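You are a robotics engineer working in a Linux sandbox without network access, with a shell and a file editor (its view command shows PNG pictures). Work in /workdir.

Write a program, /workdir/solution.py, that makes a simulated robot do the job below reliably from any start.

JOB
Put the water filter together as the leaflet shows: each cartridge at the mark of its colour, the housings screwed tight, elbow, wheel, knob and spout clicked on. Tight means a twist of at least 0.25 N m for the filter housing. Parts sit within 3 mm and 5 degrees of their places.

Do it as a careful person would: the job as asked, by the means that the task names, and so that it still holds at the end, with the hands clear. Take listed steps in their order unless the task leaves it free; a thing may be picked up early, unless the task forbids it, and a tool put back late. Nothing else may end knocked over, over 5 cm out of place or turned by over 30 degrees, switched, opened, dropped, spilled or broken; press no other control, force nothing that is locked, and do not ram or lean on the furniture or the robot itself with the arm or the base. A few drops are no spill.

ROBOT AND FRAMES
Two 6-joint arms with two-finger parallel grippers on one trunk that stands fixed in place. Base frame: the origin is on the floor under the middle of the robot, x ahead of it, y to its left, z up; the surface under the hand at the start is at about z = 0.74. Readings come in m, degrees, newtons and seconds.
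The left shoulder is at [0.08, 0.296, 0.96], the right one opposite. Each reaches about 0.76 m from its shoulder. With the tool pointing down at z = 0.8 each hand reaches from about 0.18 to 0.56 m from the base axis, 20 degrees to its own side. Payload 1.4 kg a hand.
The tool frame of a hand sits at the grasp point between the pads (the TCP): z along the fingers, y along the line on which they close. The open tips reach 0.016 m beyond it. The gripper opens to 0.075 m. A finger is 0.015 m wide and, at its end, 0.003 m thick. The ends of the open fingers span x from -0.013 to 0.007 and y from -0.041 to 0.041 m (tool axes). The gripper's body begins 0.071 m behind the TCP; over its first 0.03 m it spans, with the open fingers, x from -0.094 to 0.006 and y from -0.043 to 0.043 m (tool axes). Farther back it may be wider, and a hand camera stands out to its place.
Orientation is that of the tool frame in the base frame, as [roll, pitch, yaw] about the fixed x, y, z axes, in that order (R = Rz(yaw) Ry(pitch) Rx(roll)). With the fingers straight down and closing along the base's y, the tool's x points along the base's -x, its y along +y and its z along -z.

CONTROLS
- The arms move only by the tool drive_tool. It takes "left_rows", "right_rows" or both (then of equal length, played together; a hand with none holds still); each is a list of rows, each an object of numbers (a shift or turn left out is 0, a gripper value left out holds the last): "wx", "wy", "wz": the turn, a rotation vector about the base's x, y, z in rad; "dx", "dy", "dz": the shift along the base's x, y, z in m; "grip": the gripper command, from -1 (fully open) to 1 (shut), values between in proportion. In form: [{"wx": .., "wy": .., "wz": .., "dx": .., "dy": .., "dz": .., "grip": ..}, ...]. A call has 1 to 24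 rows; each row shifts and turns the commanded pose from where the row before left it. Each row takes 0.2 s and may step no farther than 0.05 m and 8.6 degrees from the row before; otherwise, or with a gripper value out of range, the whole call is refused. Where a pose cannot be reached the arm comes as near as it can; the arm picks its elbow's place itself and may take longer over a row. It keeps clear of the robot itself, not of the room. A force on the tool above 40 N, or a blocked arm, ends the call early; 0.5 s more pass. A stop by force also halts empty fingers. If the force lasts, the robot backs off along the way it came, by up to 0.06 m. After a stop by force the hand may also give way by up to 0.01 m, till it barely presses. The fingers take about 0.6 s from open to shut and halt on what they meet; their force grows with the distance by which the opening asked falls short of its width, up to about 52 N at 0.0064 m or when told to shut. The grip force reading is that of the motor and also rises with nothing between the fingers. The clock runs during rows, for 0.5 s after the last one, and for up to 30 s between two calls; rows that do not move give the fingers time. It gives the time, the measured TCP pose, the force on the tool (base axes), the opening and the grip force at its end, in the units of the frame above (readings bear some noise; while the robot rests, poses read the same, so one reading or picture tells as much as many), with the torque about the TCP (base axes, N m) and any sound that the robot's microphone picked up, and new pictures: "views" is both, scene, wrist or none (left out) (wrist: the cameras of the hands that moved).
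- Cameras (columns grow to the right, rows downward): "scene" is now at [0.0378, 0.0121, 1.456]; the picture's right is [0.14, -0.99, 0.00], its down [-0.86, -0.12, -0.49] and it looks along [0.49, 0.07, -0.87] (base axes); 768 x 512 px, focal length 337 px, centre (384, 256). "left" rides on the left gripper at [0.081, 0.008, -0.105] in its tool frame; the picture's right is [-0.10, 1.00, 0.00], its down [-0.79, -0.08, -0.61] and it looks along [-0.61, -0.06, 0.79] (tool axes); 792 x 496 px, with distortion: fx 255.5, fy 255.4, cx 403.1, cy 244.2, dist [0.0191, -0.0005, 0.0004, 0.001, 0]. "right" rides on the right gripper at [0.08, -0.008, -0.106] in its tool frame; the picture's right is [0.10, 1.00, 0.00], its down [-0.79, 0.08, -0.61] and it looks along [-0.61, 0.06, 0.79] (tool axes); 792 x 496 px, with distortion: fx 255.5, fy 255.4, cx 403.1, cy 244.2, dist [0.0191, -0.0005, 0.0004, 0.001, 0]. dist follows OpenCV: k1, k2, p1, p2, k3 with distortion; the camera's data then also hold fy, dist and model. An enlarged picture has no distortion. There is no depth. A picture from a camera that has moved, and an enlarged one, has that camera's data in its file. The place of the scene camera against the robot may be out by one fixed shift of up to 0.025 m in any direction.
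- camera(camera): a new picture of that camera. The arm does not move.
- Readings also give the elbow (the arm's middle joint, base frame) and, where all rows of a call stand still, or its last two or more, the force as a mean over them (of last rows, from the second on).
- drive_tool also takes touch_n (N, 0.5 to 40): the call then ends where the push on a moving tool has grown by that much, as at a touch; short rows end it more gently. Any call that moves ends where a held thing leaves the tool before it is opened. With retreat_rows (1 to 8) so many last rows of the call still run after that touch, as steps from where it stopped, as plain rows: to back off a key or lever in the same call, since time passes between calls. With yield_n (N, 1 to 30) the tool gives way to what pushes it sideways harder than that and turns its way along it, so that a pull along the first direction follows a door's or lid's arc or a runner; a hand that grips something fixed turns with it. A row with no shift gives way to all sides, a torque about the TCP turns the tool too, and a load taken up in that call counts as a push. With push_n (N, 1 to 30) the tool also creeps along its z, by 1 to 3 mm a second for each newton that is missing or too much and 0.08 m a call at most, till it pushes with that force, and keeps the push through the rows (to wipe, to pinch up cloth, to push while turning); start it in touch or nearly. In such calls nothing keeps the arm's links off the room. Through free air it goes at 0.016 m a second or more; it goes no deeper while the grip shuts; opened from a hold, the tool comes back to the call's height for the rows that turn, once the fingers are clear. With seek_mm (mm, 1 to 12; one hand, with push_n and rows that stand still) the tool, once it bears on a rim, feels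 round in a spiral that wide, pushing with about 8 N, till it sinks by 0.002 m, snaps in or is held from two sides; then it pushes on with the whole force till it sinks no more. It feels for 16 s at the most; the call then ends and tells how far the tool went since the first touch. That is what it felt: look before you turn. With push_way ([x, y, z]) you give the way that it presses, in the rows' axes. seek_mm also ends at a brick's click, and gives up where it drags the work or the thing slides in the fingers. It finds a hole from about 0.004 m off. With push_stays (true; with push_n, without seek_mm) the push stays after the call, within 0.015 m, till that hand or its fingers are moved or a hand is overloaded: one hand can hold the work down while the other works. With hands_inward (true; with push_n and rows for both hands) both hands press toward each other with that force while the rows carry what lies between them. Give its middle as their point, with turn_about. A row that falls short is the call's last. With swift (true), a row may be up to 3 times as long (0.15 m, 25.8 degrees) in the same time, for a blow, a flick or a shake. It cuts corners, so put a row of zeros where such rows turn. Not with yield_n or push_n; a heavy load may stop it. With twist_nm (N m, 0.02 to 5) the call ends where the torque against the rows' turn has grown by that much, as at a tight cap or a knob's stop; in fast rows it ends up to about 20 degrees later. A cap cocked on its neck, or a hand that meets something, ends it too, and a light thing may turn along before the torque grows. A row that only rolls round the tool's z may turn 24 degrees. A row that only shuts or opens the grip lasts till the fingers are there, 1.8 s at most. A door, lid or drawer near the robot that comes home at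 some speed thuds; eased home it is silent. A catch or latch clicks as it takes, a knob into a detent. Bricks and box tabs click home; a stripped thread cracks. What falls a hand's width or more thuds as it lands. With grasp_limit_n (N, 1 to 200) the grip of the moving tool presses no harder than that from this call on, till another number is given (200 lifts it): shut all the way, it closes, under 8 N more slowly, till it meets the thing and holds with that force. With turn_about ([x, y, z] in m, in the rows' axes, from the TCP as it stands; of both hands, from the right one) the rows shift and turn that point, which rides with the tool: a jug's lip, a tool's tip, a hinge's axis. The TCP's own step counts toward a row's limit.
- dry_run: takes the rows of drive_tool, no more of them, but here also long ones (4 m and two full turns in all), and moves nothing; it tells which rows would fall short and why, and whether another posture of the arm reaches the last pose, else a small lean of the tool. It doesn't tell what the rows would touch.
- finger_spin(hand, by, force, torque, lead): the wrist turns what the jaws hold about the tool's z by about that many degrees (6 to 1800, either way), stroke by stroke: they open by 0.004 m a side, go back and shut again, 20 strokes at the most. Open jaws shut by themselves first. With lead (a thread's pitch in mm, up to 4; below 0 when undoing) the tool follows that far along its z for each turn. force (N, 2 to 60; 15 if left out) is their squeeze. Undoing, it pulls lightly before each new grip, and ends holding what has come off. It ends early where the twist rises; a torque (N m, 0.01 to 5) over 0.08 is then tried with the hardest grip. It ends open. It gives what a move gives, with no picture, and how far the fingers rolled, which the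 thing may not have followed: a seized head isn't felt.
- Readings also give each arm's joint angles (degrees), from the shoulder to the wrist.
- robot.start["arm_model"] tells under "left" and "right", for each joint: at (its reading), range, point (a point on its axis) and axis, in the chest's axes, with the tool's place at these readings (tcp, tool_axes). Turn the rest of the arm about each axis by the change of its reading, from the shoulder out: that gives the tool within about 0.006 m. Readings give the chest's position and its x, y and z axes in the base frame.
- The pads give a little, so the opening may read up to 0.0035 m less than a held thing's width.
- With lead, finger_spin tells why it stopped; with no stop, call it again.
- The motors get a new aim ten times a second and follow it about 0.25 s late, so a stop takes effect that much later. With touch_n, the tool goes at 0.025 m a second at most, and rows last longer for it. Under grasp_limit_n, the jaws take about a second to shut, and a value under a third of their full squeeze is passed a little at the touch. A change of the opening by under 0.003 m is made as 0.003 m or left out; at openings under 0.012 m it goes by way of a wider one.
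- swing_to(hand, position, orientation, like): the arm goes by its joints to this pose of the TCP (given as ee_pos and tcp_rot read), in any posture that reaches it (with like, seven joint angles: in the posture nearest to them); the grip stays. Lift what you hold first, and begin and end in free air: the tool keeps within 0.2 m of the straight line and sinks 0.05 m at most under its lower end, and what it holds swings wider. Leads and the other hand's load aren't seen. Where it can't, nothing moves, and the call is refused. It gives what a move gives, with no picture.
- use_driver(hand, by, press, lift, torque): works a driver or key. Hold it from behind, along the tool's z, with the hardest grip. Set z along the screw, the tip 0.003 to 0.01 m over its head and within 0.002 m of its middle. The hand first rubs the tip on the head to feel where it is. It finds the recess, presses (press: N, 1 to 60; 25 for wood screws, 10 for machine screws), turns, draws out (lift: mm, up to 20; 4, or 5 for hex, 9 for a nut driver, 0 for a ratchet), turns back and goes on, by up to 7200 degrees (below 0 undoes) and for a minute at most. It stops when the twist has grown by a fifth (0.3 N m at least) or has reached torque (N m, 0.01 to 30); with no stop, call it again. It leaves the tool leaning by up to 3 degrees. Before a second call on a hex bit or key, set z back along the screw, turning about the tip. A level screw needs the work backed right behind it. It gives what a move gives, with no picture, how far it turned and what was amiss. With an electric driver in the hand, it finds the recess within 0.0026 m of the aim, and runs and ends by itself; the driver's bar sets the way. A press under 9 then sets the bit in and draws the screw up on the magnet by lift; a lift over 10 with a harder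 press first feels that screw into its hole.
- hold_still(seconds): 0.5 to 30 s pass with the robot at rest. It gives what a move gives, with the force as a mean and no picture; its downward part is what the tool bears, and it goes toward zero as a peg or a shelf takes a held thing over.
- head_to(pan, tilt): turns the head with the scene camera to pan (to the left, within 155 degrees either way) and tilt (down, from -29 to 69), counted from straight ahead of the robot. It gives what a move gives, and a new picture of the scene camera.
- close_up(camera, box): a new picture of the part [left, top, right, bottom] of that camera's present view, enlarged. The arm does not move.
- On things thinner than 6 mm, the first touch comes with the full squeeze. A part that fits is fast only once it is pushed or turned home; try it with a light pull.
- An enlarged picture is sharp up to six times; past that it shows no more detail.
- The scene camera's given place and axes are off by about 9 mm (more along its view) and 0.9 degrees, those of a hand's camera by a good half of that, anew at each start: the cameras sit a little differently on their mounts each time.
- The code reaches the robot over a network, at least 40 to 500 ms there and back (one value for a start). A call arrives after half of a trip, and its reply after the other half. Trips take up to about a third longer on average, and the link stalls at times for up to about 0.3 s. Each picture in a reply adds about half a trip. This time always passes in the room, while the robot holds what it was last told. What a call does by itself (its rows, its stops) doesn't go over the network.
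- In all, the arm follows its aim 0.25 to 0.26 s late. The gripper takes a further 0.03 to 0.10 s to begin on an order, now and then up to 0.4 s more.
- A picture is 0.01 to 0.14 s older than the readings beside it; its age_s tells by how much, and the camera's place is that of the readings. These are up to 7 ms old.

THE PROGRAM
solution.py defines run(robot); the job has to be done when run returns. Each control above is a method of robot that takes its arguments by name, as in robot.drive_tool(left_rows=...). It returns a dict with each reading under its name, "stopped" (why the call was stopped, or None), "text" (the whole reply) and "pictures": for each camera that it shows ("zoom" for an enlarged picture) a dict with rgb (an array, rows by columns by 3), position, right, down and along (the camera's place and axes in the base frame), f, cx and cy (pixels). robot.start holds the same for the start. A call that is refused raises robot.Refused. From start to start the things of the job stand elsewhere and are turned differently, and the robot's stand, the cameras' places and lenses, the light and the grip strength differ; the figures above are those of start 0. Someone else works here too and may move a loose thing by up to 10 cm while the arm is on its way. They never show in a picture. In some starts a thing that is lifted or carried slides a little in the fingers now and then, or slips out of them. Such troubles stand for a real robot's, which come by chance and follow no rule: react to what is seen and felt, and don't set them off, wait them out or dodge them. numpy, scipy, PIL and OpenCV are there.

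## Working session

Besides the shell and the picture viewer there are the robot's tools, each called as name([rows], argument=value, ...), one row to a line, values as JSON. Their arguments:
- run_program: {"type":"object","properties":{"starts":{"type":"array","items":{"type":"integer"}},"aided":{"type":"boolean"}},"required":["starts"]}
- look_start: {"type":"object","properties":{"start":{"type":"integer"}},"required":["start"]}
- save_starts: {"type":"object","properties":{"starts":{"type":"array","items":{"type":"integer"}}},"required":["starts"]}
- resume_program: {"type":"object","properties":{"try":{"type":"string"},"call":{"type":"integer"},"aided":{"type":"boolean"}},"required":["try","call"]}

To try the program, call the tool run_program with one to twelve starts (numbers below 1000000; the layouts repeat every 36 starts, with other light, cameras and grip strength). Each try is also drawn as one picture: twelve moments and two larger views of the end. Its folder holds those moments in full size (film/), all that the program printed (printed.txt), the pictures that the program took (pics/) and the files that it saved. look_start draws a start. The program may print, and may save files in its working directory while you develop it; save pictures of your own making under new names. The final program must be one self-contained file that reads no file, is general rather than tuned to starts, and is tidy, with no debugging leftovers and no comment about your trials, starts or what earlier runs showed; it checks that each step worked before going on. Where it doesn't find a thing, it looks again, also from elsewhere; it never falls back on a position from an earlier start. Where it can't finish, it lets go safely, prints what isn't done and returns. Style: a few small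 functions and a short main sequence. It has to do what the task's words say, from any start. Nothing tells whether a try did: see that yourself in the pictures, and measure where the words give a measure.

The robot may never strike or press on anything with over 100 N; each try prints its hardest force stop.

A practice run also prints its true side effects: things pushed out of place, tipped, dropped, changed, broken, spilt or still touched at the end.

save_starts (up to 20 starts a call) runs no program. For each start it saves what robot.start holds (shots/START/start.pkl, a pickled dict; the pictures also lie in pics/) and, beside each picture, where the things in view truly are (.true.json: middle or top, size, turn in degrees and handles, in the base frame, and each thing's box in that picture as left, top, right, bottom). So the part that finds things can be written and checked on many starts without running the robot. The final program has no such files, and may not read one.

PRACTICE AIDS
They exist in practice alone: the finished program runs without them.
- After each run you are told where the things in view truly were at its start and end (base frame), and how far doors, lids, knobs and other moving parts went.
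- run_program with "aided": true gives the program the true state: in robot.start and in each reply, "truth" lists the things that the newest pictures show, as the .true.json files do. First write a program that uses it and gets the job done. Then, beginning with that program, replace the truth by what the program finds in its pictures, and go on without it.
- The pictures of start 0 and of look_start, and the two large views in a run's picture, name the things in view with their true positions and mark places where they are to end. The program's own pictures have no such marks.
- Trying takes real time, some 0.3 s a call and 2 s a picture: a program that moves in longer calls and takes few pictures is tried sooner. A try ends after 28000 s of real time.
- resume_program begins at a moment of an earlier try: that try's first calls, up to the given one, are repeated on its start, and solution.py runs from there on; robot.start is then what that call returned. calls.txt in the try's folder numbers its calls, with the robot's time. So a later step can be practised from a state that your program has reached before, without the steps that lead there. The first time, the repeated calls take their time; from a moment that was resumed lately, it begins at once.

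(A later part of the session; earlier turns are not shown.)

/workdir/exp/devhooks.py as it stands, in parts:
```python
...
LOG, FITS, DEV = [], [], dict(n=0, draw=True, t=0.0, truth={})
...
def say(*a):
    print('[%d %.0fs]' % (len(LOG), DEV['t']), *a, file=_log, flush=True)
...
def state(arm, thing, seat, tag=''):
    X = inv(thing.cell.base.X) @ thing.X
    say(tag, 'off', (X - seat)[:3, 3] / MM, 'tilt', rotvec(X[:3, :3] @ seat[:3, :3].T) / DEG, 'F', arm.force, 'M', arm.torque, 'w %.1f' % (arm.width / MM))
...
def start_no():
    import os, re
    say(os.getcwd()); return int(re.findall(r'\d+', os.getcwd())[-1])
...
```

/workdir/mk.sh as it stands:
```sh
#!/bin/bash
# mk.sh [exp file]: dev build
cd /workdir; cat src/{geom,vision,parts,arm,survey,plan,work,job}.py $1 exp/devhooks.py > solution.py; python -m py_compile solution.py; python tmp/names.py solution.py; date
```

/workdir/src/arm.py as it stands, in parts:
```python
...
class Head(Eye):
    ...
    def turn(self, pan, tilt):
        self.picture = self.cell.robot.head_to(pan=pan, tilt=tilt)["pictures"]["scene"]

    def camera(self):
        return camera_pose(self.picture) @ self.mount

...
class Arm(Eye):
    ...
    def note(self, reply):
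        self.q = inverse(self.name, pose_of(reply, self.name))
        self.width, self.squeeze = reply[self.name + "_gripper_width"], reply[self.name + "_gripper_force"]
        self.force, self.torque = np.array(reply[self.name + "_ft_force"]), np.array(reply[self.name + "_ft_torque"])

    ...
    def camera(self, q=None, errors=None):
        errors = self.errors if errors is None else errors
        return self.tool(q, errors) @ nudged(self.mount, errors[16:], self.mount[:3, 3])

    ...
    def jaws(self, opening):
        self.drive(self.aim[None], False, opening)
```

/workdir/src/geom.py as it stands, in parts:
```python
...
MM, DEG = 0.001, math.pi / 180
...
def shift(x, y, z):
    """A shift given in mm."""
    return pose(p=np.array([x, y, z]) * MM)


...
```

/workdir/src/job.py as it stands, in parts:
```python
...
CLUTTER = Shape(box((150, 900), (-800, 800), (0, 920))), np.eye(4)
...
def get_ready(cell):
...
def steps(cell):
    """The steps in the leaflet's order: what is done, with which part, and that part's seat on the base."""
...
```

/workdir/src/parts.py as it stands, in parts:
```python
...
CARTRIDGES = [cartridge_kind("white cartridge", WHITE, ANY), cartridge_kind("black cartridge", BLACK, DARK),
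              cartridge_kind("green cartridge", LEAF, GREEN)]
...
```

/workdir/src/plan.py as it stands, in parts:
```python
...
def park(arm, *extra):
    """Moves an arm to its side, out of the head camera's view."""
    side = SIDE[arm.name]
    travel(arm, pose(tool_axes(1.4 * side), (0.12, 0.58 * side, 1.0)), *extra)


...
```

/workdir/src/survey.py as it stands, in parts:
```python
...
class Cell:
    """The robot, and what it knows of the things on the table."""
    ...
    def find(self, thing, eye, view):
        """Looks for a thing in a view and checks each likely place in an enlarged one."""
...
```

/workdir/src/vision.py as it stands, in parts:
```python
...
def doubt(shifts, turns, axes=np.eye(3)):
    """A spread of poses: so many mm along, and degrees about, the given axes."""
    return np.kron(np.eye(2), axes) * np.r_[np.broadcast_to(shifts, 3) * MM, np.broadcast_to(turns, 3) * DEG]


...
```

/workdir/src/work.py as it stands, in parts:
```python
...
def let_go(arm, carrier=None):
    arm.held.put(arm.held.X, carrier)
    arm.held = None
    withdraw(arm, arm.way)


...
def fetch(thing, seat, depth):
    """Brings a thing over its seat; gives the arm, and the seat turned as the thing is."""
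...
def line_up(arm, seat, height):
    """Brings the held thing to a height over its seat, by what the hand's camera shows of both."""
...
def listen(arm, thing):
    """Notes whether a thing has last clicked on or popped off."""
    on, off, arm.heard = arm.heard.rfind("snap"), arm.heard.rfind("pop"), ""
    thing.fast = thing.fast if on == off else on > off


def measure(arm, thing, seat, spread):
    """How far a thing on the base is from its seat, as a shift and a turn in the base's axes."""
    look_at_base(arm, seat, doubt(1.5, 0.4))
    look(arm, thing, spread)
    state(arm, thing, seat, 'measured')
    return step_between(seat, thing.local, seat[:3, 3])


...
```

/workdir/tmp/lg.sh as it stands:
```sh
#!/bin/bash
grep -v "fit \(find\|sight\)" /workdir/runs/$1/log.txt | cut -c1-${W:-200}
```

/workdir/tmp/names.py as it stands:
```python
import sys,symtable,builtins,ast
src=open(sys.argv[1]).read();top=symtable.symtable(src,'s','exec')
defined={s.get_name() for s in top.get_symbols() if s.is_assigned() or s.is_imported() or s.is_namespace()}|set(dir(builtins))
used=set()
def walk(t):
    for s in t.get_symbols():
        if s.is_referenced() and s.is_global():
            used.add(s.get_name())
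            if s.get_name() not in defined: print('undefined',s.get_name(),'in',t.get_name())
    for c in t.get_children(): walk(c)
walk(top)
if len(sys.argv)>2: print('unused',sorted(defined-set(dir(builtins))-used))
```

```bash
cd /workdir && grep -n "push_n" exp/*.py | cut -c1-220; grep -l "push" runs/*/log.txt | tr '\n' ' '; W=150 tmp/lg.sh 026_start1 | sed -n '/STEP 4/,/STEP 5/p' | grep -v "  fit"; W=150 tmp/lg.sh 026_start2 | sed -n '/STEP 10/,/STEP 11/p' | grep -v "  fit"
```

```text
runs/026_start1/log.txt runs/026_start2/log.txt runs/026_start4/log.txt runs/026_start6/log.txt [219 257s] === STEP 4 black cartridge
[219 257s] take black cartridge left h15 l60 [ 0.  0. 68.]
[228 270s] gripped black cartridge 36.7 err [-1.23  0.15  0.65]
[231 274s] bring True h-22 l60 [0.6  0.1  0.78]
[240 282s] lined up off [ 0.24  0.67 27.81] tilt [ 0.11 -0.18  0.02] F [-0.3  0.3  0.1] M [-0.01  0.    0.  ] w 36.7
[241 283s]    down 25 [-0.52  0.11 25.32] [-0.2  0.9  0.6]
[242 284s]    down 22 [-0.52 -0.06 22.42] [ 0.8  0.  -1.2]
[243 284s]    down 19 [-1.07 -0.26 18.74] [0.  1.1 1.8]
[244 285s]    down 16 [-0.96 -0.32 18.73] [-2.2  1.7  2.5]
[245 286s]    down 13 [-0.96 -0.32 18.53] [-3.8  2.1  3.7]
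[246 287s]    down 10 [-0.6   0.11 18.22] [-4.4  2.1  6.1]
[247 288s]    down 7 [ 0.09 -0.72 17.81] [-5.   2.2  6.5]
[248 288s]    down 4 [ 2.38 -2.   17.46] [-4.9  1.   6.9]
[249 289s]    down 1 [ 3.81 -2.   17.35] [-6.   1.6  5.9]
[250 290s]    down -2 [ 4.99 -2.91 16.73] [-4.4  2.5  8.1]
[251 291s]    down -5 [ 7.27 -3.94 16.7 ] [-2.7  1.2  6.3]
[252 292s]    down -8 [ 8.5  -5.02 16.08] [-6.3  2.   6.2]
[260 299s] lined up off [ 0.17 -0.54 29.16] tilt [-0.05  0.1  -0.05] F [0.  0.6 1. ] M [0.04 0.05 0.02] w 36.4
[261 300s]    down 25 [ 0.47 -0.21 27.02] [-0.5  0.9  0.6]
[262 301s]    down 22 [ 0.75 -0.43 23.73] [ 0.5 -0.6 -0.6]
[263 302s]    down 19 [ 1.07 -0.97 20.91] [ 0.6 -0.9 -0.1]
[264 302s]    down 16 [ 1.36 -0.3  17.43] [-0.7  1.2  0. ]
[265 303s]    down 13 [ 1.65 -0.9  16.88] [ 1.1  0.8 -0.2]
[266 304s]    down 10 [ 3.65 -1.06 16.69] [ 0.  -0.7  0.4]
[267 305s]    down 7 [ 5.26 -1.65 16.84] [ 1.1 -0.8  2.3]
[268 306s]    down 4 [ 7.11 -2.38 16.77] [-0.8  1.1  0.9]
[269 306s]    down 1 [ 9.34 -2.95 16.22] [-3.   0.9  2.5]
[270 307s]    down -2 [10.99 -3.29 16.08] [-0.8  0.   3.4]
[271 308s]    down -5 [12.64 -3.83 16.44] [-1.2  0.7  2.4]
[272 309s]    down -8 [14.9  -5.02 16.29] [-2.   0.1  3.3]
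[280 316s] lined up off [ 0.04  0.39 29.31] tilt [-0.31  0.13 -0.11] F [ 0.7 -0.4 -0.4] M [ 0.01  0.06 -0.03] w 36.4
[281 317s]    down 25 [-1.18  0.38 22.31] [-0.4  0.1 -0.5]
[282 318s]    down 22 [-0.45  0.48 21.61] [ 0.4  0.4 -0.7]
[283 319s]    down 19 [-0.39  0.28 19.11] [-1.2 -0.2 -1. ]
[284 320s]    down 16 [-1.14  0.44 13.22] [-0.2 -0.1 -1.1]
[285 320s]    down 13 [-0.37  0.62 11.43] [0.1 0.5 0.1]
[286 321s]    down 10 [-0.17  0.63  8.83] [-0.8  0.8 -0.2]
[287 322s]    down 7 [-0.16  0.85  6.23] [-0.4 -0.9 -0.1]
[288 323s]    down 4 [0.05 1.26 3.14] [-0.9 -0.4  0.6]
[289 324s]    down 1 [-0.35  0.6  -0.46] [-0.2  0.1 -0.2]
[290 324s]    down -2 [-0.22  0.38 -0.66] [-2.1  1.8  2.6]
[291 325s]    down -5 [ 0.29  1.26 -1.25] [-5.4  1.   4.4]
[292 326s]    down -8 [ 0.7   0.66 -1.35] [-5.7  2.9  5.1]
[294 329s] press 14 off [-3.56  4.5  -4.45] tilt [ 0.72  0.26 -0.57] F [-3.5  6.2 11.2] M [ 0.39  0.37 -0.02] w 36.4
[295 331s] relaxed off [ 0.54 -0.68 -1.15] tilt [-0.08  0.07  0.21] F [-1.5  0.4  1.3] M [0.14 0.13 0.04] w 36.0
[299 335s] measured off [ 0.59  1.33 -0.88] tilt [-0.43  0.26  0.01] F [ 0.3 -0.2 -1.4] M [-0.03 -0.03  0.01] w 44.2
[299 335s] checkpoint 5 call 299
[299 335s] === STEP 5 green cartridge
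[933 1413s] === STEP 10 wheel
[933 1413s] take wheel left h45 l0 [0. 0. 8.]
[941 1425s] gripped wheel 26.5 err [ 0.49 -0.14 -0.38]
[944 1429s] bring True h65 l-0 [0.49 0.31 0.78]
[953 1436s] lined up off [-0.42  0.4  10.94] tilt [ 0.    0.07 -0.07] F [ 4.3  1.  -0.9] M [0.01 0.03 0.04] w 26.5
[954 1437s]    down 9 [-0.73  1.19  9.05] [ 0.4 -0.2  0.6]
[955 1438s]    down 6 [ 0.9  -0.14  8.6 ] [1.2 0.  0.2]
[956 1439s]    down 3 [2.33 0.35 8.15] [-0.2  0.2  1.3]
[957 1440s]    down 0 [2.33 0.56 8.05] [-1.  -0.4  3.9]
[958 1440s]    down -3 [ 2.43 -0.06  8.15] [2.3 2.  4.1]
[959 1441s]    down -6 [2.33 0.66 7.85] [0.7 0.3 6.2]
[964 1443s] lined up off [-0.44 -0.57 12.08] tilt [-0.16 -0.15 -0.04] F [ 0.4 -0.1 -0.6] M [-0.01  0.   -0.01] w 26.5
[965 1445s]    down 9 [-0.1   0.17 10.52] [ 0.5  1.5 -1.2]
[966 1446s]    down 6 [1.22 0.54 9.96] [-0.8  0.1 -0.3]
[967 1447s]    down 3 [1.21 0.23 7.76] [-1.3  0.1  0.8]
[968 1448s]    down 0 [ 1.21 -0.07  7.66] [ 0.  -0.9  3. ]
[969 1449s]    down -3 [1.21 0.33 7.46] [0.1 0.1 3. ]
[970 1450s]    down -6 [1.11 0.13 6.97] [0.5 0.1 5. ]
[975 1451s] lined up off [-0.16 -0.32 13.68] tilt [ 0.05  0.3  -0.04] F [ 0.2 -0.4  0.5] M [-0.02 -0.03 -0.01] w 26.5
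[976 1454s]    down 9 [ 2.1   0.47 13.24] [-0.7 -0.4  0.5]
[977 1454s]    down 6 [ 2.44 -0.23 11.17] [ 0.5 -0.3  0.7]
[978 1455s]    down 3 [ 2.74 -0.24  9.17] [-1.2 -0.7 -0.1]
[979 1456s]    down 0 [2.86 0.26 7.99] [-0.6  0.2  2.9]
[980 1457s]    down -3 [2.77 0.56 7.89] [0.5 0.  4.5]
[981 1458s]    down -6 [2.76 0.36 7.69] [2.1 1.4 6.3]
[987 1462s] lined up off [ 0.61 -0.15 12.65] tilt [0.3  0.02 0.07] F [-2.3  0.5  0. ] M [ 0.01 -0.03 -0.01] w 26.5
[988 1463s]    down 9 [ 3.06 -0.3  14.56] [-1.5 -0.6  0.1]
[989 1464s]    down 6 [ 3.61 -0.2  12.69] [-0.1 -0.1  0.7]
[990 1464s]    down 3 [ 2.41 -1.69  8.37] [-4.5 -1.4  0.6]
[991 1465s]    down 0 [ 2.52 -0.38  7.87] [-0.4  0.1  2. ]
[992 1466s]    down -3 [2.4  0.11 7.45] [ 0.4 -0.4  5.3]
[1000 1472s] lined up off [-0.03  0.6  13.59] tilt [ 0.15 -0.05 -0.04] F [-0.7 -0.6  1.4] M [0.02 0.03 0.01] w 26.5
[1001 1473s]    down 9 [ 0.21  0.08 10.1 ] [-1.9  0.   0.6]
[1002 1473s]    down 6 [ 0.96 -0.12  7.93] [0.4 0.1 1. ]
[1003 1474s]    down 3 [ 0.23 -0.13  4.72] [ 0.1 -0.3  1.4]
[1004 1475s]    down 0 [ 0.27 -1.46  1.4 ] [1.2 0.3 1.6]
[1005 1476s]    down -3 [ 0.2  -0.56  1.41] [ 0.8 -0.2  2.3]
[1006 1477s]    down -6 [ 0.3  -0.67  1.31] [-0.4 -0.2  3. ]
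[1007 1478s]    down -9 [ 0.4  -0.47  0.51] [-0.6  0.8  5.3]
[1009 1480s] press 10 off [-0.79 -0.93 -0.03] tilt [-0.23  0.05 -0.09] F [-0.1  0.4 10.6] M [-0.02 -0.04 -0.01] w 26.5
[1010 1480s] press 14 off [-0.92 -0.98 -1.05] tilt [-0.4   0.14 -0.09] F [ 0.  -0.1 15.7] M [-0.04 -0.07  0.02] w 26.5
[1011 1481s]   !! drive_tool None {'heard': 'snap'}
[1011 1481s] press 17 off [-0.56 -1.65 -1.7 ] tilt [-0.76  0.11  0.01] F [-2.   0.8 16.7] M [-0.23 -0.17  0.  ] w 26.5
[1012 1483s] relaxed off [-0.05 -0.38 -0.02] tilt [-0.39 -0.44  0.09] F [4.  1.  2.2] M [-0.12  0.18  0.01] w 26.6
[1016 1487s] measured off [-0.13  0.02 -0.19] tilt [-0.72  0.19 -0.02] F [ 2.   0.3 -0.3] M [-0.05 -0.01 -0.03] w 35.6
[1016 1487s] checkpoint 11 call 1016
[1016 1487s] === STEP 11 knob
```

```bash
cd /workdir && cat > exp/e20.py <<'EOF'


def tiles(cell):
    cell.head.turn(0, 53)
    r = cell.robot.camera(camera='scene')
    out = [r['pictures']['scene']]
    for top in (96, 224, 352):
        for left in (0, 192, 384, 576):
            out.append(cell.robot.close_up(camera='scene', box=[left, top, left + 192, top + 128])['pictures']['zoom'])
    pickle.dump((out, r.get('truth')), open('tiles.pkl', 'wb'))


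def raw(arm, rows, **k):
    r = arm.cell.robot.drive_tool(**{arm.name + '_rows': rows}, **k)
    for a in arm.cell.arms: a.note(r)
    arm.aim = arm.q
    arm.heard += r.get('heard') or ''
    say('RAW', k, '|', r['text'][:r['text'].find('time_s')][:500].replace('\n', ' '), '|', r.get('stopped'), r.get('heard'))
    return r


def trial(thing, seat, depth, off):
    base = thing.cell.base
    arm, turned = fetch(thing, seat, depth)
    line_up(arm, shift(*off) @ turned, depth + 3 * MM)
    say('q', arm.q / DEG)
    force = 14 if thing.kind in CARTRIDGES else 22
    raw(arm, [{}] * 2, push_n=force, seek_mm=4, push_way=[0, 0, -1])
    state(arm, thing, turned, 'sought')
    listen(arm, thing)
    if not thing.fast and thing.kind not in CARTRIDGES:
        raw(arm, [{}] * 12, push_n=25, push_way=[0, 0, -1])
        state(arm, thing, turned, 'pushed')
    arm.jaws(0)
    state(arm, thing, turned, 'after')
    let_go(arm, base)
    thing.local = turned
    say('RESULT', thing.kind.name, measure(arm, thing, turned, doubt((1, 1, 5), (1.5, 1.5, 3))) / np.repeat((MM, DEG), 3))


def run(robot):
    cell = Cell(robot)
    DEV['draw'] = False
    for arm in cell.arms:
        park(arm, CLUTTER)
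    tiles(cell)
    if start_no() not in (7, 9, 10, 11):
        return
    get_ready(cell)
    if any(t.local is None for t in cell.things):
        say('missing', [t.kind.name for t in cell.things if t.local is None])
    plan = steps(cell)
    for i, off in ((4, (0, 0, 0)), (10, (1.5, 0, 0)), (11, (0, 2, 0)), (12, (0, 0, 0))):
        f, thing, seat = plan[i]
        say('=== STEP', i, thing.kind.name)
        try:
            if thing.local is not None:
                trial(thing, seat, f.keywords['depth'], off)
        except Setback as e:
            say('SETBACK', e)
            if any(a.held for a in cell.arms): break
EOF
./mk.sh exp/e20.py
```

```text
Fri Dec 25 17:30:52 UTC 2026
```

run_program(starts=[7,9,10,11,1,6,12,13,14,15,16,17], aided=true)

```text
start 7: the program ran to its end; ended at 355 s after 209 calls; force stops 1, the hardest at 40 N; side effects: wf base is still touched; picture: runs/027_start7/film.png
truly, at the start (base frame, m): filter base middle [0.56, -0.023, 0.769], turned 87.0 degrees; sealing ring middle [0.373, 0.073, 0.756], turned -96.0 degrees; sediment cartridge middle [0.589, 0.251, 0.785], turned -45.0 degrees; sealing ring middle [0.364, -0.016, 0.756], turned -96.0 degrees; carbon cartridge middle [0.609, 0.385, 0.785], turned 173.0 degrees; sealing ring middle [0.355, -0.106, 0.756], turned -96.0 degrees; mineral cartridge middle [0.508, 0.268, 0.785], turned -164.0 degrees; filter housing middle [0.408, -0.269, 0.768], turned -39.0 degrees; filter housing middle [0.285, -0.438, 0.768], turned -30.0 degrees; filter housing middle [0.455, -0.414, 0.768], turned -7.0 degrees; inlet elbow middle [0.405, 0.164, 0.749], turned 85.0 degrees; month wheel middle [0.257, 0.235, 0.746], turned -152.0 degrees; flow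 knob middle [0.273, -0.147, 0.751], turned 32.0 degrees; swan neck spout middle [0.606, -0.359, 0.829], turned 15.0 degrees; seal rest middle [0.364, -0.016, 0.747], turned -96.0 degrees; spout block middle [0.595, -0.318, 0.757], turned -75.0 degrees
truly, at the end (base frame, m): filter base middle [0.56, -0.023, 0.769], turned 87.0 degrees; sealing ring middle [0.373, 0.073, 0.756], turned -96.0 degrees; sediment cartridge middle [0.589, 0.251, 0.785], turned -45.0 degrees; sealing ring middle [0.364, -0.016, 0.756], turned -96.0 degrees; carbon cartridge middle [0.559, -0.038, 0.82], turned 122.0 degrees; sealing ring middle [0.355, -0.106, 0.756], turned -96.0 degrees; mineral cartridge middle [0.508, 0.268, 0.785], turned -164.0 degrees; filter housing middle [0.408, -0.269, 0.768], turned -39.0 degrees; filter housing middle [0.285, -0.438, 0.768], turned -30.0 degrees; filter housing middle [0.455, -0.414, 0.768], turned -7.0 degrees; inlet elbow middle [0.405, 0.164, 0.749], turned 85.0 degrees; month wheel middle [0.58, -0.194, 0.782], turned 146.0 degrees; flow knob middle [0.595, 0.136, 0.786], turned 91.0 degrees; swan neck spout middle [0.606, -0.359, 0.829], turned 15.0 degrees; water filter leaflet middle [0.78, 0.035, 0.873], turned -87.0 degrees; seal rest middle [0.364, -0.016, 0.747], turned -96.0 degrees

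start 9: the program ran to its end; ended at 257 s after 179 calls; force stops 1, the hardest at 40 N; side effects: wf base is still touched; picture: runs/027_start9/film.png
truly, at the start (base frame, m): filter base middle [0.55, 0.118, 0.769], turned 74.0 degrees; sealing ring middle [0.361, 0.193, 0.756], turned -89.0 degrees; sediment cartridge middle [0.627, 0.376, 0.785], turned -123.0 degrees; sealing ring middle [0.363, 0.104, 0.756], turned -89.0 degrees; carbon cartridge middle [0.565, 0.435, 0.785], turned 1.0 degrees; sealing ring middle [0.365, 0.014, 0.756], turned -89.0 degrees; mineral cartridge middle [0.497, 0.545, 0.785], turned 140.0 degrees; filter housing middle [0.354, -0.13, 0.768], turned 105.0 degrees; filter housing middle [0.352, -0.283, 0.768], turned -72.0 degrees; filter housing middle [0.499, -0.268, 0.8], turned -96.0 degrees; inlet elbow middle [0.431, 0.464, 0.749], turned 160.0 degrees; month wheel middle [0.327, 0.319, 0.746], turned -59.0 degrees; flow knob middle [0.298, -0.003, 0.751], turned -2.0 degrees; swan neck spout middle [0.678, -0.205, 0.829], turned 31.0 degrees; seal rest middle [0.363, 0.104, 0.747], turned -89.0 degrees
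truly, at the end (base frame, m): filter base middle [0.55, 0.118, 0.769], turned 74.0 degrees; sealing ring middle [0.361, 0.193, 0.756], turned -89.0 degrees; sediment cartridge middle [0.627, 0.376, 0.785], turned -123.0 degrees; sealing ring middle [0.363, 0.104, 0.756], turned -89.0 degrees; carbon cartridge middle [0.546, 0.104, 0.82], turned -27.0 degrees; sealing ring middle [0.365, 0.014, 0.756], turned -89.0 degrees; mineral cartridge middle [0.497, 0.545, 0.785], turned 140.0 degrees; filter housing middle [0.354, -0.13, 0.768], turned 105.0 degrees; filter housing middle [0.352, -0.283, 0.768], turned -72.0 degrees; filter housing middle [0.499, -0.268, 0.8], turned -96.0 degrees; inlet elbow middle [0.431, 0.464, 0.749], turned 160.0 degrees; month wheel middle [0.53, -0.053, 0.782], turned -135.0 degrees; flow knob middle [0.621, 0.264, 0.786], turned 59.0 degrees; swan neck spout middle [0.678, -0.205, 0.829], turned 31.0 degrees; water filter leaflet middle [0.799, 0.167, 0.873], turned -89.0 degrees; seal rest middle [0.363, 0.104, 0.747], turned -89.0 degrees

start 10: the program ran to its end; ended at 306 s after 195 calls; force stops 1, the hardest at 40 N; side effects: wf base is still touched; picture: runs/027_start10/film.png
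truly, at the start (base frame, m): filter base middle [0.483, 0.144, 0.769], turned -103.0 degrees; sealing ring middle [0.332, 0.279, 0.756], turned -101.0 degrees; sediment cartridge middle [0.533, 0.393, 0.785], turned 67.0 degrees; sealing ring middle [0.314, 0.191, 0.756], turned -101.0 degrees; carbon cartridge middle [0.461, 0.574, 0.785], turned 69.0 degrees; sealing ring middle [0.296, 0.103, 0.756], turned -101.0 degrees; mineral cartridge middle [0.379, 0.587, 0.785], turned -176.0 degrees; filter housing middle [0.466, -0.125, 0.768], turned -16.0 degrees; filter housing middle [0.273, -0.166, 0.768], turned 169.0 degrees; filter housing middle [0.389, -0.28, 0.768], turned -24.0 degrees; inlet elbow middle [0.34, 0.476, 0.749], turned -10.0 degrees; month wheel middle [0.272, 0.435, 0.746], turned 54.0 degrees; flow knob middle [0.311, -0.088, 0.751], turned 54.0 degrees; swan neck spout middle [0.589, -0.176, 0.829], turned -24.0 degrees; seal rest middle [0.314, 0.191, 0.747], turned -101.0 degrees; spout block middle [0.606, -0.138, 0.757], turned -114.0 degrees
truly, at the end (base frame, m): filter base middle [0.483, 0.144, 0.769], turned -103.0 degrees; sealing ring middle [0.332, 0.279, 0.756], turned -101.0 degrees; sediment cartridge middle [0.576, 0.371, 0.759], turned 54.0 degrees; sealing ring middle [0.314, 0.191, 0.756], turned -101.0 degrees; carbon cartridge middle [0.486, 0.159, 0.82], turned 25.0 degrees; sealing ring middle [0.296, 0.103, 0.756], turned -101.0 degrees; mineral cartridge middle [0.379, 0.587, 0.785], turned -176.0 degrees; filter housing middle [0.466, -0.125, 0.768], turned -16.0 degrees; filter housing middle [0.273, -0.166, 0.768], turned 169.0 degrees; filter housing middle [0.389, -0.28, 0.768], turned -24.0 degrees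; inlet elbow middle [0.34, 0.476, 0.749], turned -10.0 degrees; month wheel middle [0.493, 0.316, 0.782], turned -4.0 degrees; flow knob middle [0.43, -0.003, 0.793], turned 53.0 degrees; swan neck spout middle [0.589, -0.176, 0.829], turned -24.0 degrees; spout block middle [0.606, -0.138, 0.757], turned -114.0 degrees; seal rest middle [0.314, 0.191, 0.747], turned -101.0 degrees

start 11: the program ran to its end; ended at 326 s after 206 calls; force stops 0; side effects: wf spout is still touched; picture: runs/027_start11/film.png
truly, at the start (base frame, m): filter base middle [0.583, 0.119, 0.769], turned -88.0 degrees; sealing ring middle [0.433, 0.185, 0.756], turned -108.0 degrees; sediment cartridge middle [0.658, 0.418, 0.785], turned -112.0 degrees; sealing ring middle [0.405, 0.099, 0.756], turned -108.0 degrees; carbon cartridge middle [0.742, 0.401, 0.785], turned 113.0 degrees; sealing ring middle [0.378, 0.013, 0.756], turned -108.0 degrees; mineral cartridge middle [0.581, 0.559, 0.785], turned -123.0 degrees; filter housing middle [0.491, -0.188, 0.768], turned -107.0 degrees; filter housing middle [0.347, -0.285, 0.768], turned -125.0 degrees; filter housing middle [0.497, -0.349, 0.768], turned -168.0 degrees; inlet elbow middle [0.43, 0.474, 0.749], turned -149.0 degrees; month wheel middle [0.456, 0.271, 0.746], turned 21.0 degrees; flow knob middle [0.379, -0.143, 0.751], turned 92.0 degrees; swan neck spout middle [0.617, -0.269, 0.829], turned -13.0 degrees; seal rest middle [0.405, 0.099, 0.747], turned -108.0 degrees
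truly, at the end (base frame, m): filter base middle [0.582, 0.119, 0.769], turned -87.0 degrees; sealing ring middle [0.433, 0.185, 0.756], turned -108.0 degrees; sediment cartridge middle [0.658, 0.418, 0.785], turned -112.0 degrees; sealing ring middle [0.405, 0.099, 0.756], turned -108.0 degrees; carbon cartridge middle [0.582, 0.134, 0.82], turned 101.0 degrees; sealing ring middle [0.378, 0.013, 0.756], turned -108.0 degrees; mineral cartridge middle [0.581, 0.559, 0.785], turned -123.0 degrees; filter housing middle [0.491, -0.188, 0.768], turned -107.0 degrees; filter housing middle [0.347, -0.285, 0.768], turned -125.0 degrees; filter housing middle [0.497, -0.349, 0.768], turned -168.0 degrees; inlet elbow middle [0.43, 0.474, 0.749], turned -149.0 degrees; month wheel middle [0.547, 0.288, 0.782], turned 24.0 degrees; flow knob middle [0.579, -0.033, 0.791], turned 97.0 degrees; swan neck spout middle [0.629, -0.076, 0.86], turned 15.0 degrees; water filter leaflet middle [0.765, 0.064, 0.873], turned -90.0 degrees; spout block middle [0.624, -0.228, 0.757], turned -102.0 degrees

start 1: the program ran to its end; ended at 14 s after 17 calls; force stops 0; side effects: none; picture: runs/027_start1/film.png
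truly, at the start (base frame, m): filter base middle [0.595, 0.123, 0.769], turned 99.0 degrees; sealing ring middle [0.423, 0.206, 0.756], turned -94.0 degrees; sediment cartridge middle [0.403, 0.329, 0.785], turned 64.0 degrees; sealing ring middle [0.417, 0.117, 0.756], turned -94.0 degrees; carbon cartridge middle [0.606, 0.408, 0.785], turned -69.0 degrees; sealing ring middle [0.411, 0.027, 0.756], turned -94.0 degrees; mineral cartridge middle [0.36, 0.534, 0.785], turned 111.0 degrees; filter housing middle [0.419, -0.092, 0.768], turned -11.0 degrees; filter housing middle [0.314, -0.239, 0.768], turned 95.0 degrees; filter housing middle [0.465, -0.212, 0.768], turned 91.0 degrees; inlet elbow middle [0.358, 0.401, 0.749], turned 28.0 degrees; month wheel middle [0.319, 0.3, 0.746], turned -91.0 degrees; flow knob middle [0.319, 0.057, 0.751], turned 145.0 degrees; swan neck spout middle [0.586, -0.246, 0.829], turned 9.0 degrees; seal rest middle [0.417, 0.117, 0.747], turned -94.0 degrees; spout block middle [0.58, -0.204, 0.757], turned -81.0 degrees
truly, at the end (base frame, m): filter base middle [0.595, 0.123, 0.769], turned 99.0 degrees; sealing ring middle [0.423, 0.206, 0.756], turned -94.0 degrees; sediment cartridge middle [0.403, 0.329, 0.785], turned 64.0 degrees; sealing ring middle [0.417, 0.117, 0.756], turned -94.0 degrees; carbon cartridge middle [0.606, 0.408, 0.785], turned -69.0 degrees; sealing ring middle [0.411, 0.027, 0.756], turned -94.0 degrees; mineral cartridge middle [0.36, 0.534, 0.785], turned 111.0 degrees; filter housing middle [0.419, -0.092, 0.768], turned -11.0 degrees; filter housing middle [0.314, -0.239, 0.768], turned 95.0 degrees; filter housing middle [0.465, -0.212, 0.768], turned 91.0 degrees; inlet elbow middle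 [0.358, 0.401, 0.749], turned 28.0 degrees; month wheel middle [0.319, 0.3, 0.746], turned -91.0 degrees; flow knob middle [0.319, 0.057, 0.751], turned 145.0 degrees; swan neck spout middle [0.586, -0.246, 0.829], turned 9.0 degrees

start 6: the program ran to its end; ended at 13 s after 16 calls; force stops 0; side effects: none; picture: runs/027_start6/film.png
truly, at the start (base frame, m): filter base middle [0.567, 0.006, 0.769], turned 85.0 degrees; sealing ring middle [0.377, 0.051, 0.756], turned -85.0 degrees; sediment cartridge middle [0.733, 0.173, 0.785], turned -127.0 degrees; sealing ring middle [0.385, -0.039, 0.756], turned -85.0 degrees; carbon cartridge middle [0.684, 0.353, 0.785], turned 49.0 degrees; sealing ring middle [0.393, -0.129, 0.756], turned -85.0 degrees; mineral cartridge middle [0.462, 0.311, 0.785], turned -146.0 degrees; filter housing middle [0.647, -0.254, 0.8], turned -94.0 degrees; filter housing middle [0.363, -0.488, 0.768], turned -62.0 degrees; filter housing middle [0.469, -0.555, 0.768], turned 104.0 degrees; inlet elbow middle [0.59, 0.298, 0.749], turned 162.0 degrees; month wheel middle [0.406, 0.141, 0.746], turned 159.0 degrees; flow knob middle [0.361, -0.267, 0.751], turned -81.0 degrees; swan neck spout middle [0.63, -0.386, 0.829], turned 6.0 degrees; seal rest middle [0.385, -0.039, 0.747], turned -85.0 degrees; spout block middle [0.626, -0.344, 0.757], turned -84.0 degrees
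truly, at the end (base frame, m): filter base middle [0.567, 0.006, 0.769], turned 85.0 degrees; sealing ring middle [0.377, 0.051, 0.756], turned -85.0 degrees; sediment cartridge middle [0.733, 0.173, 0.785], turned -127.0 degrees; sealing ring middle [0.385, -0.039, 0.756], turned -85.0 degrees; carbon cartridge middle [0.684, 0.353, 0.785], turned 49.0 degrees; sealing ring middle [0.393, -0.129, 0.756], turned -85.0 degrees; mineral cartridge middle [0.462, 0.311, 0.785], turned -146.0 degrees; filter housing middle [0.647, -0.254, 0.8], turned -94.0 degrees; filter housing middle [0.363, -0.488, 0.768], turned -62.0 degrees; filter housing middle [0.469, -0.555, 0.768], turned 104.0 degrees; inlet elbow middle [0.59, 0.298, 0.749], turned 162.0 degrees; month wheel middle [0.406, 0.141, 0.746], turned 159.0 degrees; flow knob middle [0.361, -0.267, 0.751], turned -81.0 degrees; swan neck spout middle [0.63, -0.386, 0.829], turned 6.0 degrees

start 12: the program ran to its end; ended at 14 s after 16 calls; force stops 0; side effects: none; picture: runs/027_start12/film.png
truly, at the start (base frame, m): filter base middle [0.589, -0.028, 0.769], turned -97.0 degrees; sealing ring middle [0.402, 0.091, 0.756], turned -108.0 degrees; sediment cartridge middle [0.59, 0.244, 0.785], turned -46.0 degrees; sealing ring middle [0.373, 0.005, 0.756], turned -108.0 degrees; carbon cartridge middle [0.519, 0.332, 0.785], turned 42.0 degrees; sealing ring middle [0.345, -0.08, 0.756], turned -108.0 degrees; mineral cartridge middle [0.448, 0.3, 0.785], turned 66.0 degrees; filter housing middle [0.397, -0.223, 0.768], turned 77.0 degrees; filter housing middle [0.311, -0.336, 0.768], turned 97.0 degrees; filter housing middle [0.465, -0.38, 0.768], turned -82.0 degrees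; inlet elbow middle [0.52, 0.262, 0.749], turned -158.0 degrees; month wheel middle [0.377, 0.203, 0.746], turned -144.0 degrees; flow knob middle [0.316, -0.219, 0.751], turned -166.0 degrees; swan neck spout middle [0.626, -0.339, 0.829], turned 7.0 degrees; seal rest middle [0.373, 0.005, 0.747], turned -108.0 degrees; spout block middle [0.621, -0.298, 0.757], turned -83.0 degrees
truly, at the end (base frame, m): filter base middle [0.589, -0.028, 0.769], turned -97.0 degrees; sealing ring middle [0.402, 0.091, 0.756], turned -108.0 degrees; sediment cartridge middle [0.59, 0.244, 0.785], turned -46.0 degrees; sealing ring middle [0.373, 0.005, 0.756], turned -108.0 degrees; carbon cartridge middle [0.519, 0.332, 0.785], turned 42.0 degrees; sealing ring middle [0.345, -0.08, 0.756], turned -108.0 degrees; mineral cartridge middle [0.448, 0.3, 0.785], turned 66.0 degrees; filter housing middle [0.397, -0.223, 0.768], turned 77.0 degrees; filter housing middle [0.311, -0.336, 0.768], turned 97.0 degrees; filter housing middle [0.465, -0.38, 0.768], turned -82.0 degrees; inlet elbow middle [0.52, 0.262, 0.749], turned -158.0 degrees; month wheel middle [0.377, 0.203, 0.746], turned -144.0 degrees; flow knob middle [0.316, -0.219, 0.751], turned -166.0 degrees; swan neck spout middle [0.626, -0.339, 0.829], turned 7.0 degrees

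start 13: the program ran to its end; ended at 17 s after 16 calls; force stops 0; side effects: none; picture: runs/027_start13/film.png
truly, at the start (base frame, m): filter base middle [0.531, 0.1, 0.769], turned -101.0 degrees; sealing ring middle [0.317, 0.175, 0.756], turned -69.0 degrees; sediment cartridge middle [0.512, 0.371, 0.785], turned -78.0 degrees; sealing ring middle [0.349, 0.091, 0.756], turned -69.0 degrees; carbon cartridge middle [0.368, 0.428, 0.785], turned -103.0 degrees; sealing ring middle [0.382, 0.007, 0.756], turned -69.0 degrees; mineral cartridge middle [0.325, 0.357, 0.785], turned -104.0 degrees; filter housing middle [0.417, -0.191, 0.768], turned 69.0 degrees; filter housing middle [0.444, -0.442, 0.768], turned -131.0 degrees; filter housing middle [0.43, -0.296, 0.768], turned 31.0 degrees; inlet elbow middle [0.419, 0.37, 0.749], turned 2.0 degrees; month wheel middle [0.398, 0.302, 0.746], turned -138.0 degrees; flow knob middle [0.3, -0.084, 0.751], turned -132.0 degrees; swan neck spout middle [0.621, -0.239, 0.829], turned -1.0 degrees; seal rest middle [0.349, 0.091, 0.747], turned -69.0 degrees; spout block middle [0.622, -0.197, 0.757], turned -91.0 degrees
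truly, at the end (base frame, m): filter base middle [0.531, 0.1, 0.769], turned -101.0 degrees; sealing ring middle [0.317, 0.175, 0.756], turned -69.0 degrees; sediment cartridge middle [0.512, 0.371, 0.785], turned -78.0 degrees; sealing ring middle [0.349, 0.091, 0.756], turned -69.0 degrees; carbon cartridge middle [0.368, 0.428, 0.785], turned -103.0 degrees; sealing ring middle [0.382, 0.007, 0.756], turned -69.0 degrees; mineral cartridge middle [0.325, 0.357, 0.785], turned -104.0 degrees; filter housing middle [0.417, -0.191, 0.768], turned 69.0 degrees; filter housing middle [0.444, -0.442, 0.768], turned -131.0 degrees; filter housing middle [0.43, -0.296, 0.768], turned 31.0 degrees; inlet elbow middle [0.419, 0.37, 0.749], turned 2.0 degrees; month wheel middle [0.398, 0.302, 0.746], turned -138.0 degrees; flow knob middle [0.3, -0.084, 0.751], turned -132.0 degrees; swan neck spout middle [0.621, -0.239, 0.829], turned -1.0 degrees

start 14: the program ran to its end; ended at 14 s after 16 calls; force stops 0; side effects: none; picture: runs/027_start14/film.png
truly, at the start (base frame, m): filter base middle [0.549, 0.043, 0.769], turned -96.0 degrees; sealing ring middle [0.372, 0.075, 0.756], turned -103.0 degrees; sediment cartridge middle [0.787, 0.171, 0.785], turned 37.0 degrees; sealing ring middle [0.352, -0.013, 0.756], turned -103.0 degrees; carbon cartridge middle [0.648, 0.344, 0.785], turned 33.0 degrees; sealing ring middle [0.332, -0.101, 0.756], turned -103.0 degrees; mineral cartridge middle [0.363, 0.373, 0.785], turned 62.0 degrees; filter housing middle [0.491, -0.253, 0.768], turned 140.0 degrees; filter housing middle [0.358, -0.393, 0.768], turned -61.0 degrees; filter housing middle [0.652, -0.455, 0.768], turned 79.0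 degrees; inlet elbow middle [0.578, 0.337, 0.749], turned -17.0 degrees; month wheel middle [0.328, 0.196, 0.746], turned -31.0 degrees; flow knob middle [0.333, -0.199, 0.751], turned 71.0 degrees; swan neck spout middle [0.607, -0.326, 0.829], turned -1.0 degrees; seal rest middle [0.352, -0.013, 0.747], turned -103.0 degrees; spout block middle [0.607, -0.284, 0.757], turned -91.0 degrees
truly, at the end (base frame, m): filter base middle [0.549, 0.043, 0.769], turned -96.0 degrees; sealing ring middle [0.372, 0.075, 0.756], turned -103.0 degrees; sediment cartridge middle [0.787, 0.171, 0.785], turned 37.0 degrees; sealing ring middle [0.352, -0.013, 0.756], turned -103.0 degrees; carbon cartridge middle [0.648, 0.344, 0.785], turned 33.0 degrees; sealing ring middle [0.332, -0.101, 0.756], turned -103.0 degrees; mineral cartridge middle [0.363, 0.373, 0.785], turned 62.0 degrees; filter housing middle [0.491, -0.253, 0.768], turned 140.0 degrees; filter housing middle [0.358, -0.393, 0.768], turned -61.0 degrees; filter housing middle [0.652, -0.455, 0.768], turned 79.0 degrees; inlet elbow middle [0.578, 0.337, 0.749], turned -17.0 degrees; month wheel middle [0.328, 0.196, 0.746], turned -31.0 degrees; flow knob middle [0.333, -0.199, 0.751], turned 71.0 degrees; swan neck spout middle [0.607, -0.326, 0.829], turned -1.0 degrees

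start 15: the program ran to its end; ended at 17 s after 16 calls; force stops 0; side effects: none; picture: runs/027_start15/film.png
truly, at the start (base frame, m): filter base middle [0.582, 0.105, 0.769], turned -80.0 degrees; sealing ring middle [0.426, 0.148, 0.756], turned -103.0 degrees; sediment cartridge middle [0.492, 0.356, 0.785], turned 160.0 degrees; sealing ring middle [0.406, 0.06, 0.756], turned -103.0 degrees; carbon cartridge middle [0.456, 0.553, 0.785], turned -52.0 degrees; sealing ring middle [0.386, -0.028, 0.756], turned -103.0 degrees; mineral cartridge middle [0.432, 0.447, 0.785], turned -113.0 degrees; filter housing middle [0.362, -0.15, 0.768], turned -163.0 degrees; filter housing middle [0.357, -0.267, 0.768], turned 4.0 degrees; filter housing middle [0.567, -0.294, 0.768], turned 1.0 degrees; inlet elbow middle [0.315, 0.24, 0.749], turned 16.0 degrees; month wheel middle [0.361, 0.339, 0.746], turned 39.0 degrees; flow knob middle [0.309, -0.036, 0.751], turned -155.0 degrees; swan neck spout middle [0.712, -0.21, 0.829], turned -34.0 degrees; seal rest middle [0.406, 0.06, 0.747], turned -103.0 degrees
truly, at the end (base frame, m): filter base middle [0.582, 0.105, 0.769], turned -80.0 degrees; sealing ring middle [0.426, 0.148, 0.756], turned -103.0 degrees; sediment cartridge middle [0.492, 0.356, 0.785], turned 160.0 degrees; sealing ring middle [0.406, 0.06, 0.756], turned -103.0 degrees; carbon cartridge middle [0.456, 0.553, 0.785], turned -52.0 degrees; sealing ring middle [0.386, -0.028, 0.756], turned -103.0 degrees; mineral cartridge middle [0.432, 0.447, 0.785], turned -113.0 degrees; filter housing middle [0.362, -0.15, 0.768], turned -163.0 degrees; filter housing middle [0.357, -0.267, 0.768], turned 4.0 degrees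; filter housing middle [0.567, -0.294, 0.768], turned 1.0 degrees; inlet elbow middle [0.315, 0.24, 0.749], turned 16.0 degrees; month wheel middle [0.361, 0.339, 0.746], turned 39.0 degrees; flow knob middle [0.309, -0.036, 0.751], turned -155.0 degrees; swan neck spout middle [0.712, -0.21, 0.829], turned -34.0 degrees

start 16: the program ran to its end; ended at 15 s after 16 calls; force stops 0; side effects: none; picture: runs/027_start16/film.png
truly, at the start (base frame, m): filter base middle [0.505, 0.041, 0.769], turned -90.0 degrees; sealing ring middle [0.397, 0.137, 0.756], turned -94.0 degrees; sediment cartridge middle [0.606, 0.153, 0.785], turned -11.0 degrees; sealing ring middle [0.39, 0.047, 0.756], turned -94.0 degrees; carbon cartridge middle [0.635, 0.37, 0.785], turned 42.0 degrees; sealing ring middle [0.383, -0.042, 0.756], turned -94.0 degrees; mineral cartridge middle [0.383, 0.351, 0.785], turned 86.0 degrees; filter housing middle [0.564, -0.261, 0.768], turned -95.0 degrees; filter housing middle [0.319, -0.29, 0.768], turned -164.0 degrees; filter housing middle [0.481, -0.472, 0.768], turned -164.0 degrees; inlet elbow middle [0.455, 0.306, 0.749], turned -91.0 degrees; month wheel middle [0.319, 0.281, 0.746], turned -43.0 degrees; flow knob middle [0.318, -0.146, 0.751], turned -132.0 degrees; swan neck spout middle [0.657, -0.296, 0.829], turned -28.0 degrees; seal rest middle [0.39, 0.047, 0.747], turned -94.0 degrees
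truly, at the end (base frame, m): filter base middle [0.505, 0.041, 0.769], turned -90.0 degrees; sealing ring middle [0.397, 0.137, 0.756], turned -94.0 degrees; sediment cartridge middle [0.606, 0.153, 0.785], turned -11.0 degrees; sealing ring middle [0.39, 0.047, 0.756], turned -94.0 degrees; carbon cartridge middle [0.635, 0.37, 0.785], turned 42.0 degrees; sealing ring middle [0.383, -0.042, 0.756], turned -94.0 degrees; mineral cartridge middle [0.383, 0.351, 0.785], turned 86.0 degrees; filter housing middle [0.564, -0.261, 0.768], turned -95.0 degrees; filter housing middle [0.319, -0.29, 0.768], turned -164.0 degrees; filter housing middle [0.481, -0.472, 0.768], turned -164.0 degrees; inlet elbow middle [0.455, 0.306, 0.749], turned -91.0 degrees; month wheel middle [0.319, 0.281, 0.746], turned -43.0 degrees; flow knob middle [0.318, -0.146, 0.751], turned -132.0 degrees; swan neck spout middle [0.657, -0.296, 0.829], turned -28.0 degrees

start 17: the program ran to its end; ended at 13 s after 16 calls; force stops 0; side effects: none; picture: runs/027_start17/film.png
truly, at the start (base frame, m): filter base middle [0.63, -0.011, 0.769], turned -81.0 degrees; sealing ring middle [0.444, 0.073, 0.756], turned -100.0 degrees; sediment cartridge middle [0.634, 0.271, 0.785], turned -59.0 degrees; sealing ring middle [0.428, -0.016, 0.756], turned -100.0 degrees; carbon cartridge middle [0.712, 0.322, 0.785], turned -177.0 degrees; sealing ring middle [0.412, -0.104, 0.756], turned -100.0 degrees; mineral cartridge middle [0.416, 0.316, 0.785], turned 138.0 degrees; filter housing middle [0.466, -0.293, 0.768], turned 100.0 degrees; filter housing middle [0.398, -0.443, 0.768], turned -67.0 degrees; filter housing middle [0.67, -0.472, 0.768], turned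 48.0 degrees; inlet elbow middle [0.544, 0.326, 0.749], turned 108.0 degrees; month wheel middle [0.433, 0.196, 0.746], turned -147.0 degrees; flow knob middle [0.362, -0.3, 0.751], turned -29.0 degrees; swan neck spout middle [0.676, -0.339, 0.829], turned 26.0 degrees; seal rest middle [0.428, -0.016, 0.747], turned -100.0 degrees; spout block middle [0.658, -0.301, 0.757], turned -64.0 degrees
truly, at the end (base frame, m): filter base middle [0.63, -0.011, 0.769], turned -81.0 degrees; sealing ring middle [0.444, 0.073, 0.756], turned -100.0 degrees; sediment cartridge middle [0.634, 0.271, 0.785], turned -59.0 degrees; sealing ring middle [0.428, -0.016, 0.756], turned -100.0 degrees; carbon cartridge middle [0.712, 0.322, 0.785], turned -177.0 degrees; sealing ring middle [0.412, -0.104, 0.756], turned -100.0 degrees; mineral cartridge middle [0.416, 0.316, 0.785], turned 138.0 degrees; filter housing middle [0.466, -0.293, 0.768], turned 100.0 degrees; filter housing middle [0.398, -0.443, 0.768], turned -67.0 degrees; filter housing middle [0.67, -0.472, 0.768], turned 48.0 degrees; inlet elbow middle [0.544, 0.326, 0.749], turned 108.0 degrees; month wheel middle [0.433, 0.196, 0.746], turned -147.0 degrees; flow knob middle [0.362, -0.3, 0.751], turned -29.0 degrees; swan neck spout middle [0.676, -0.339, 0.829], turned 26.0 degrees
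```

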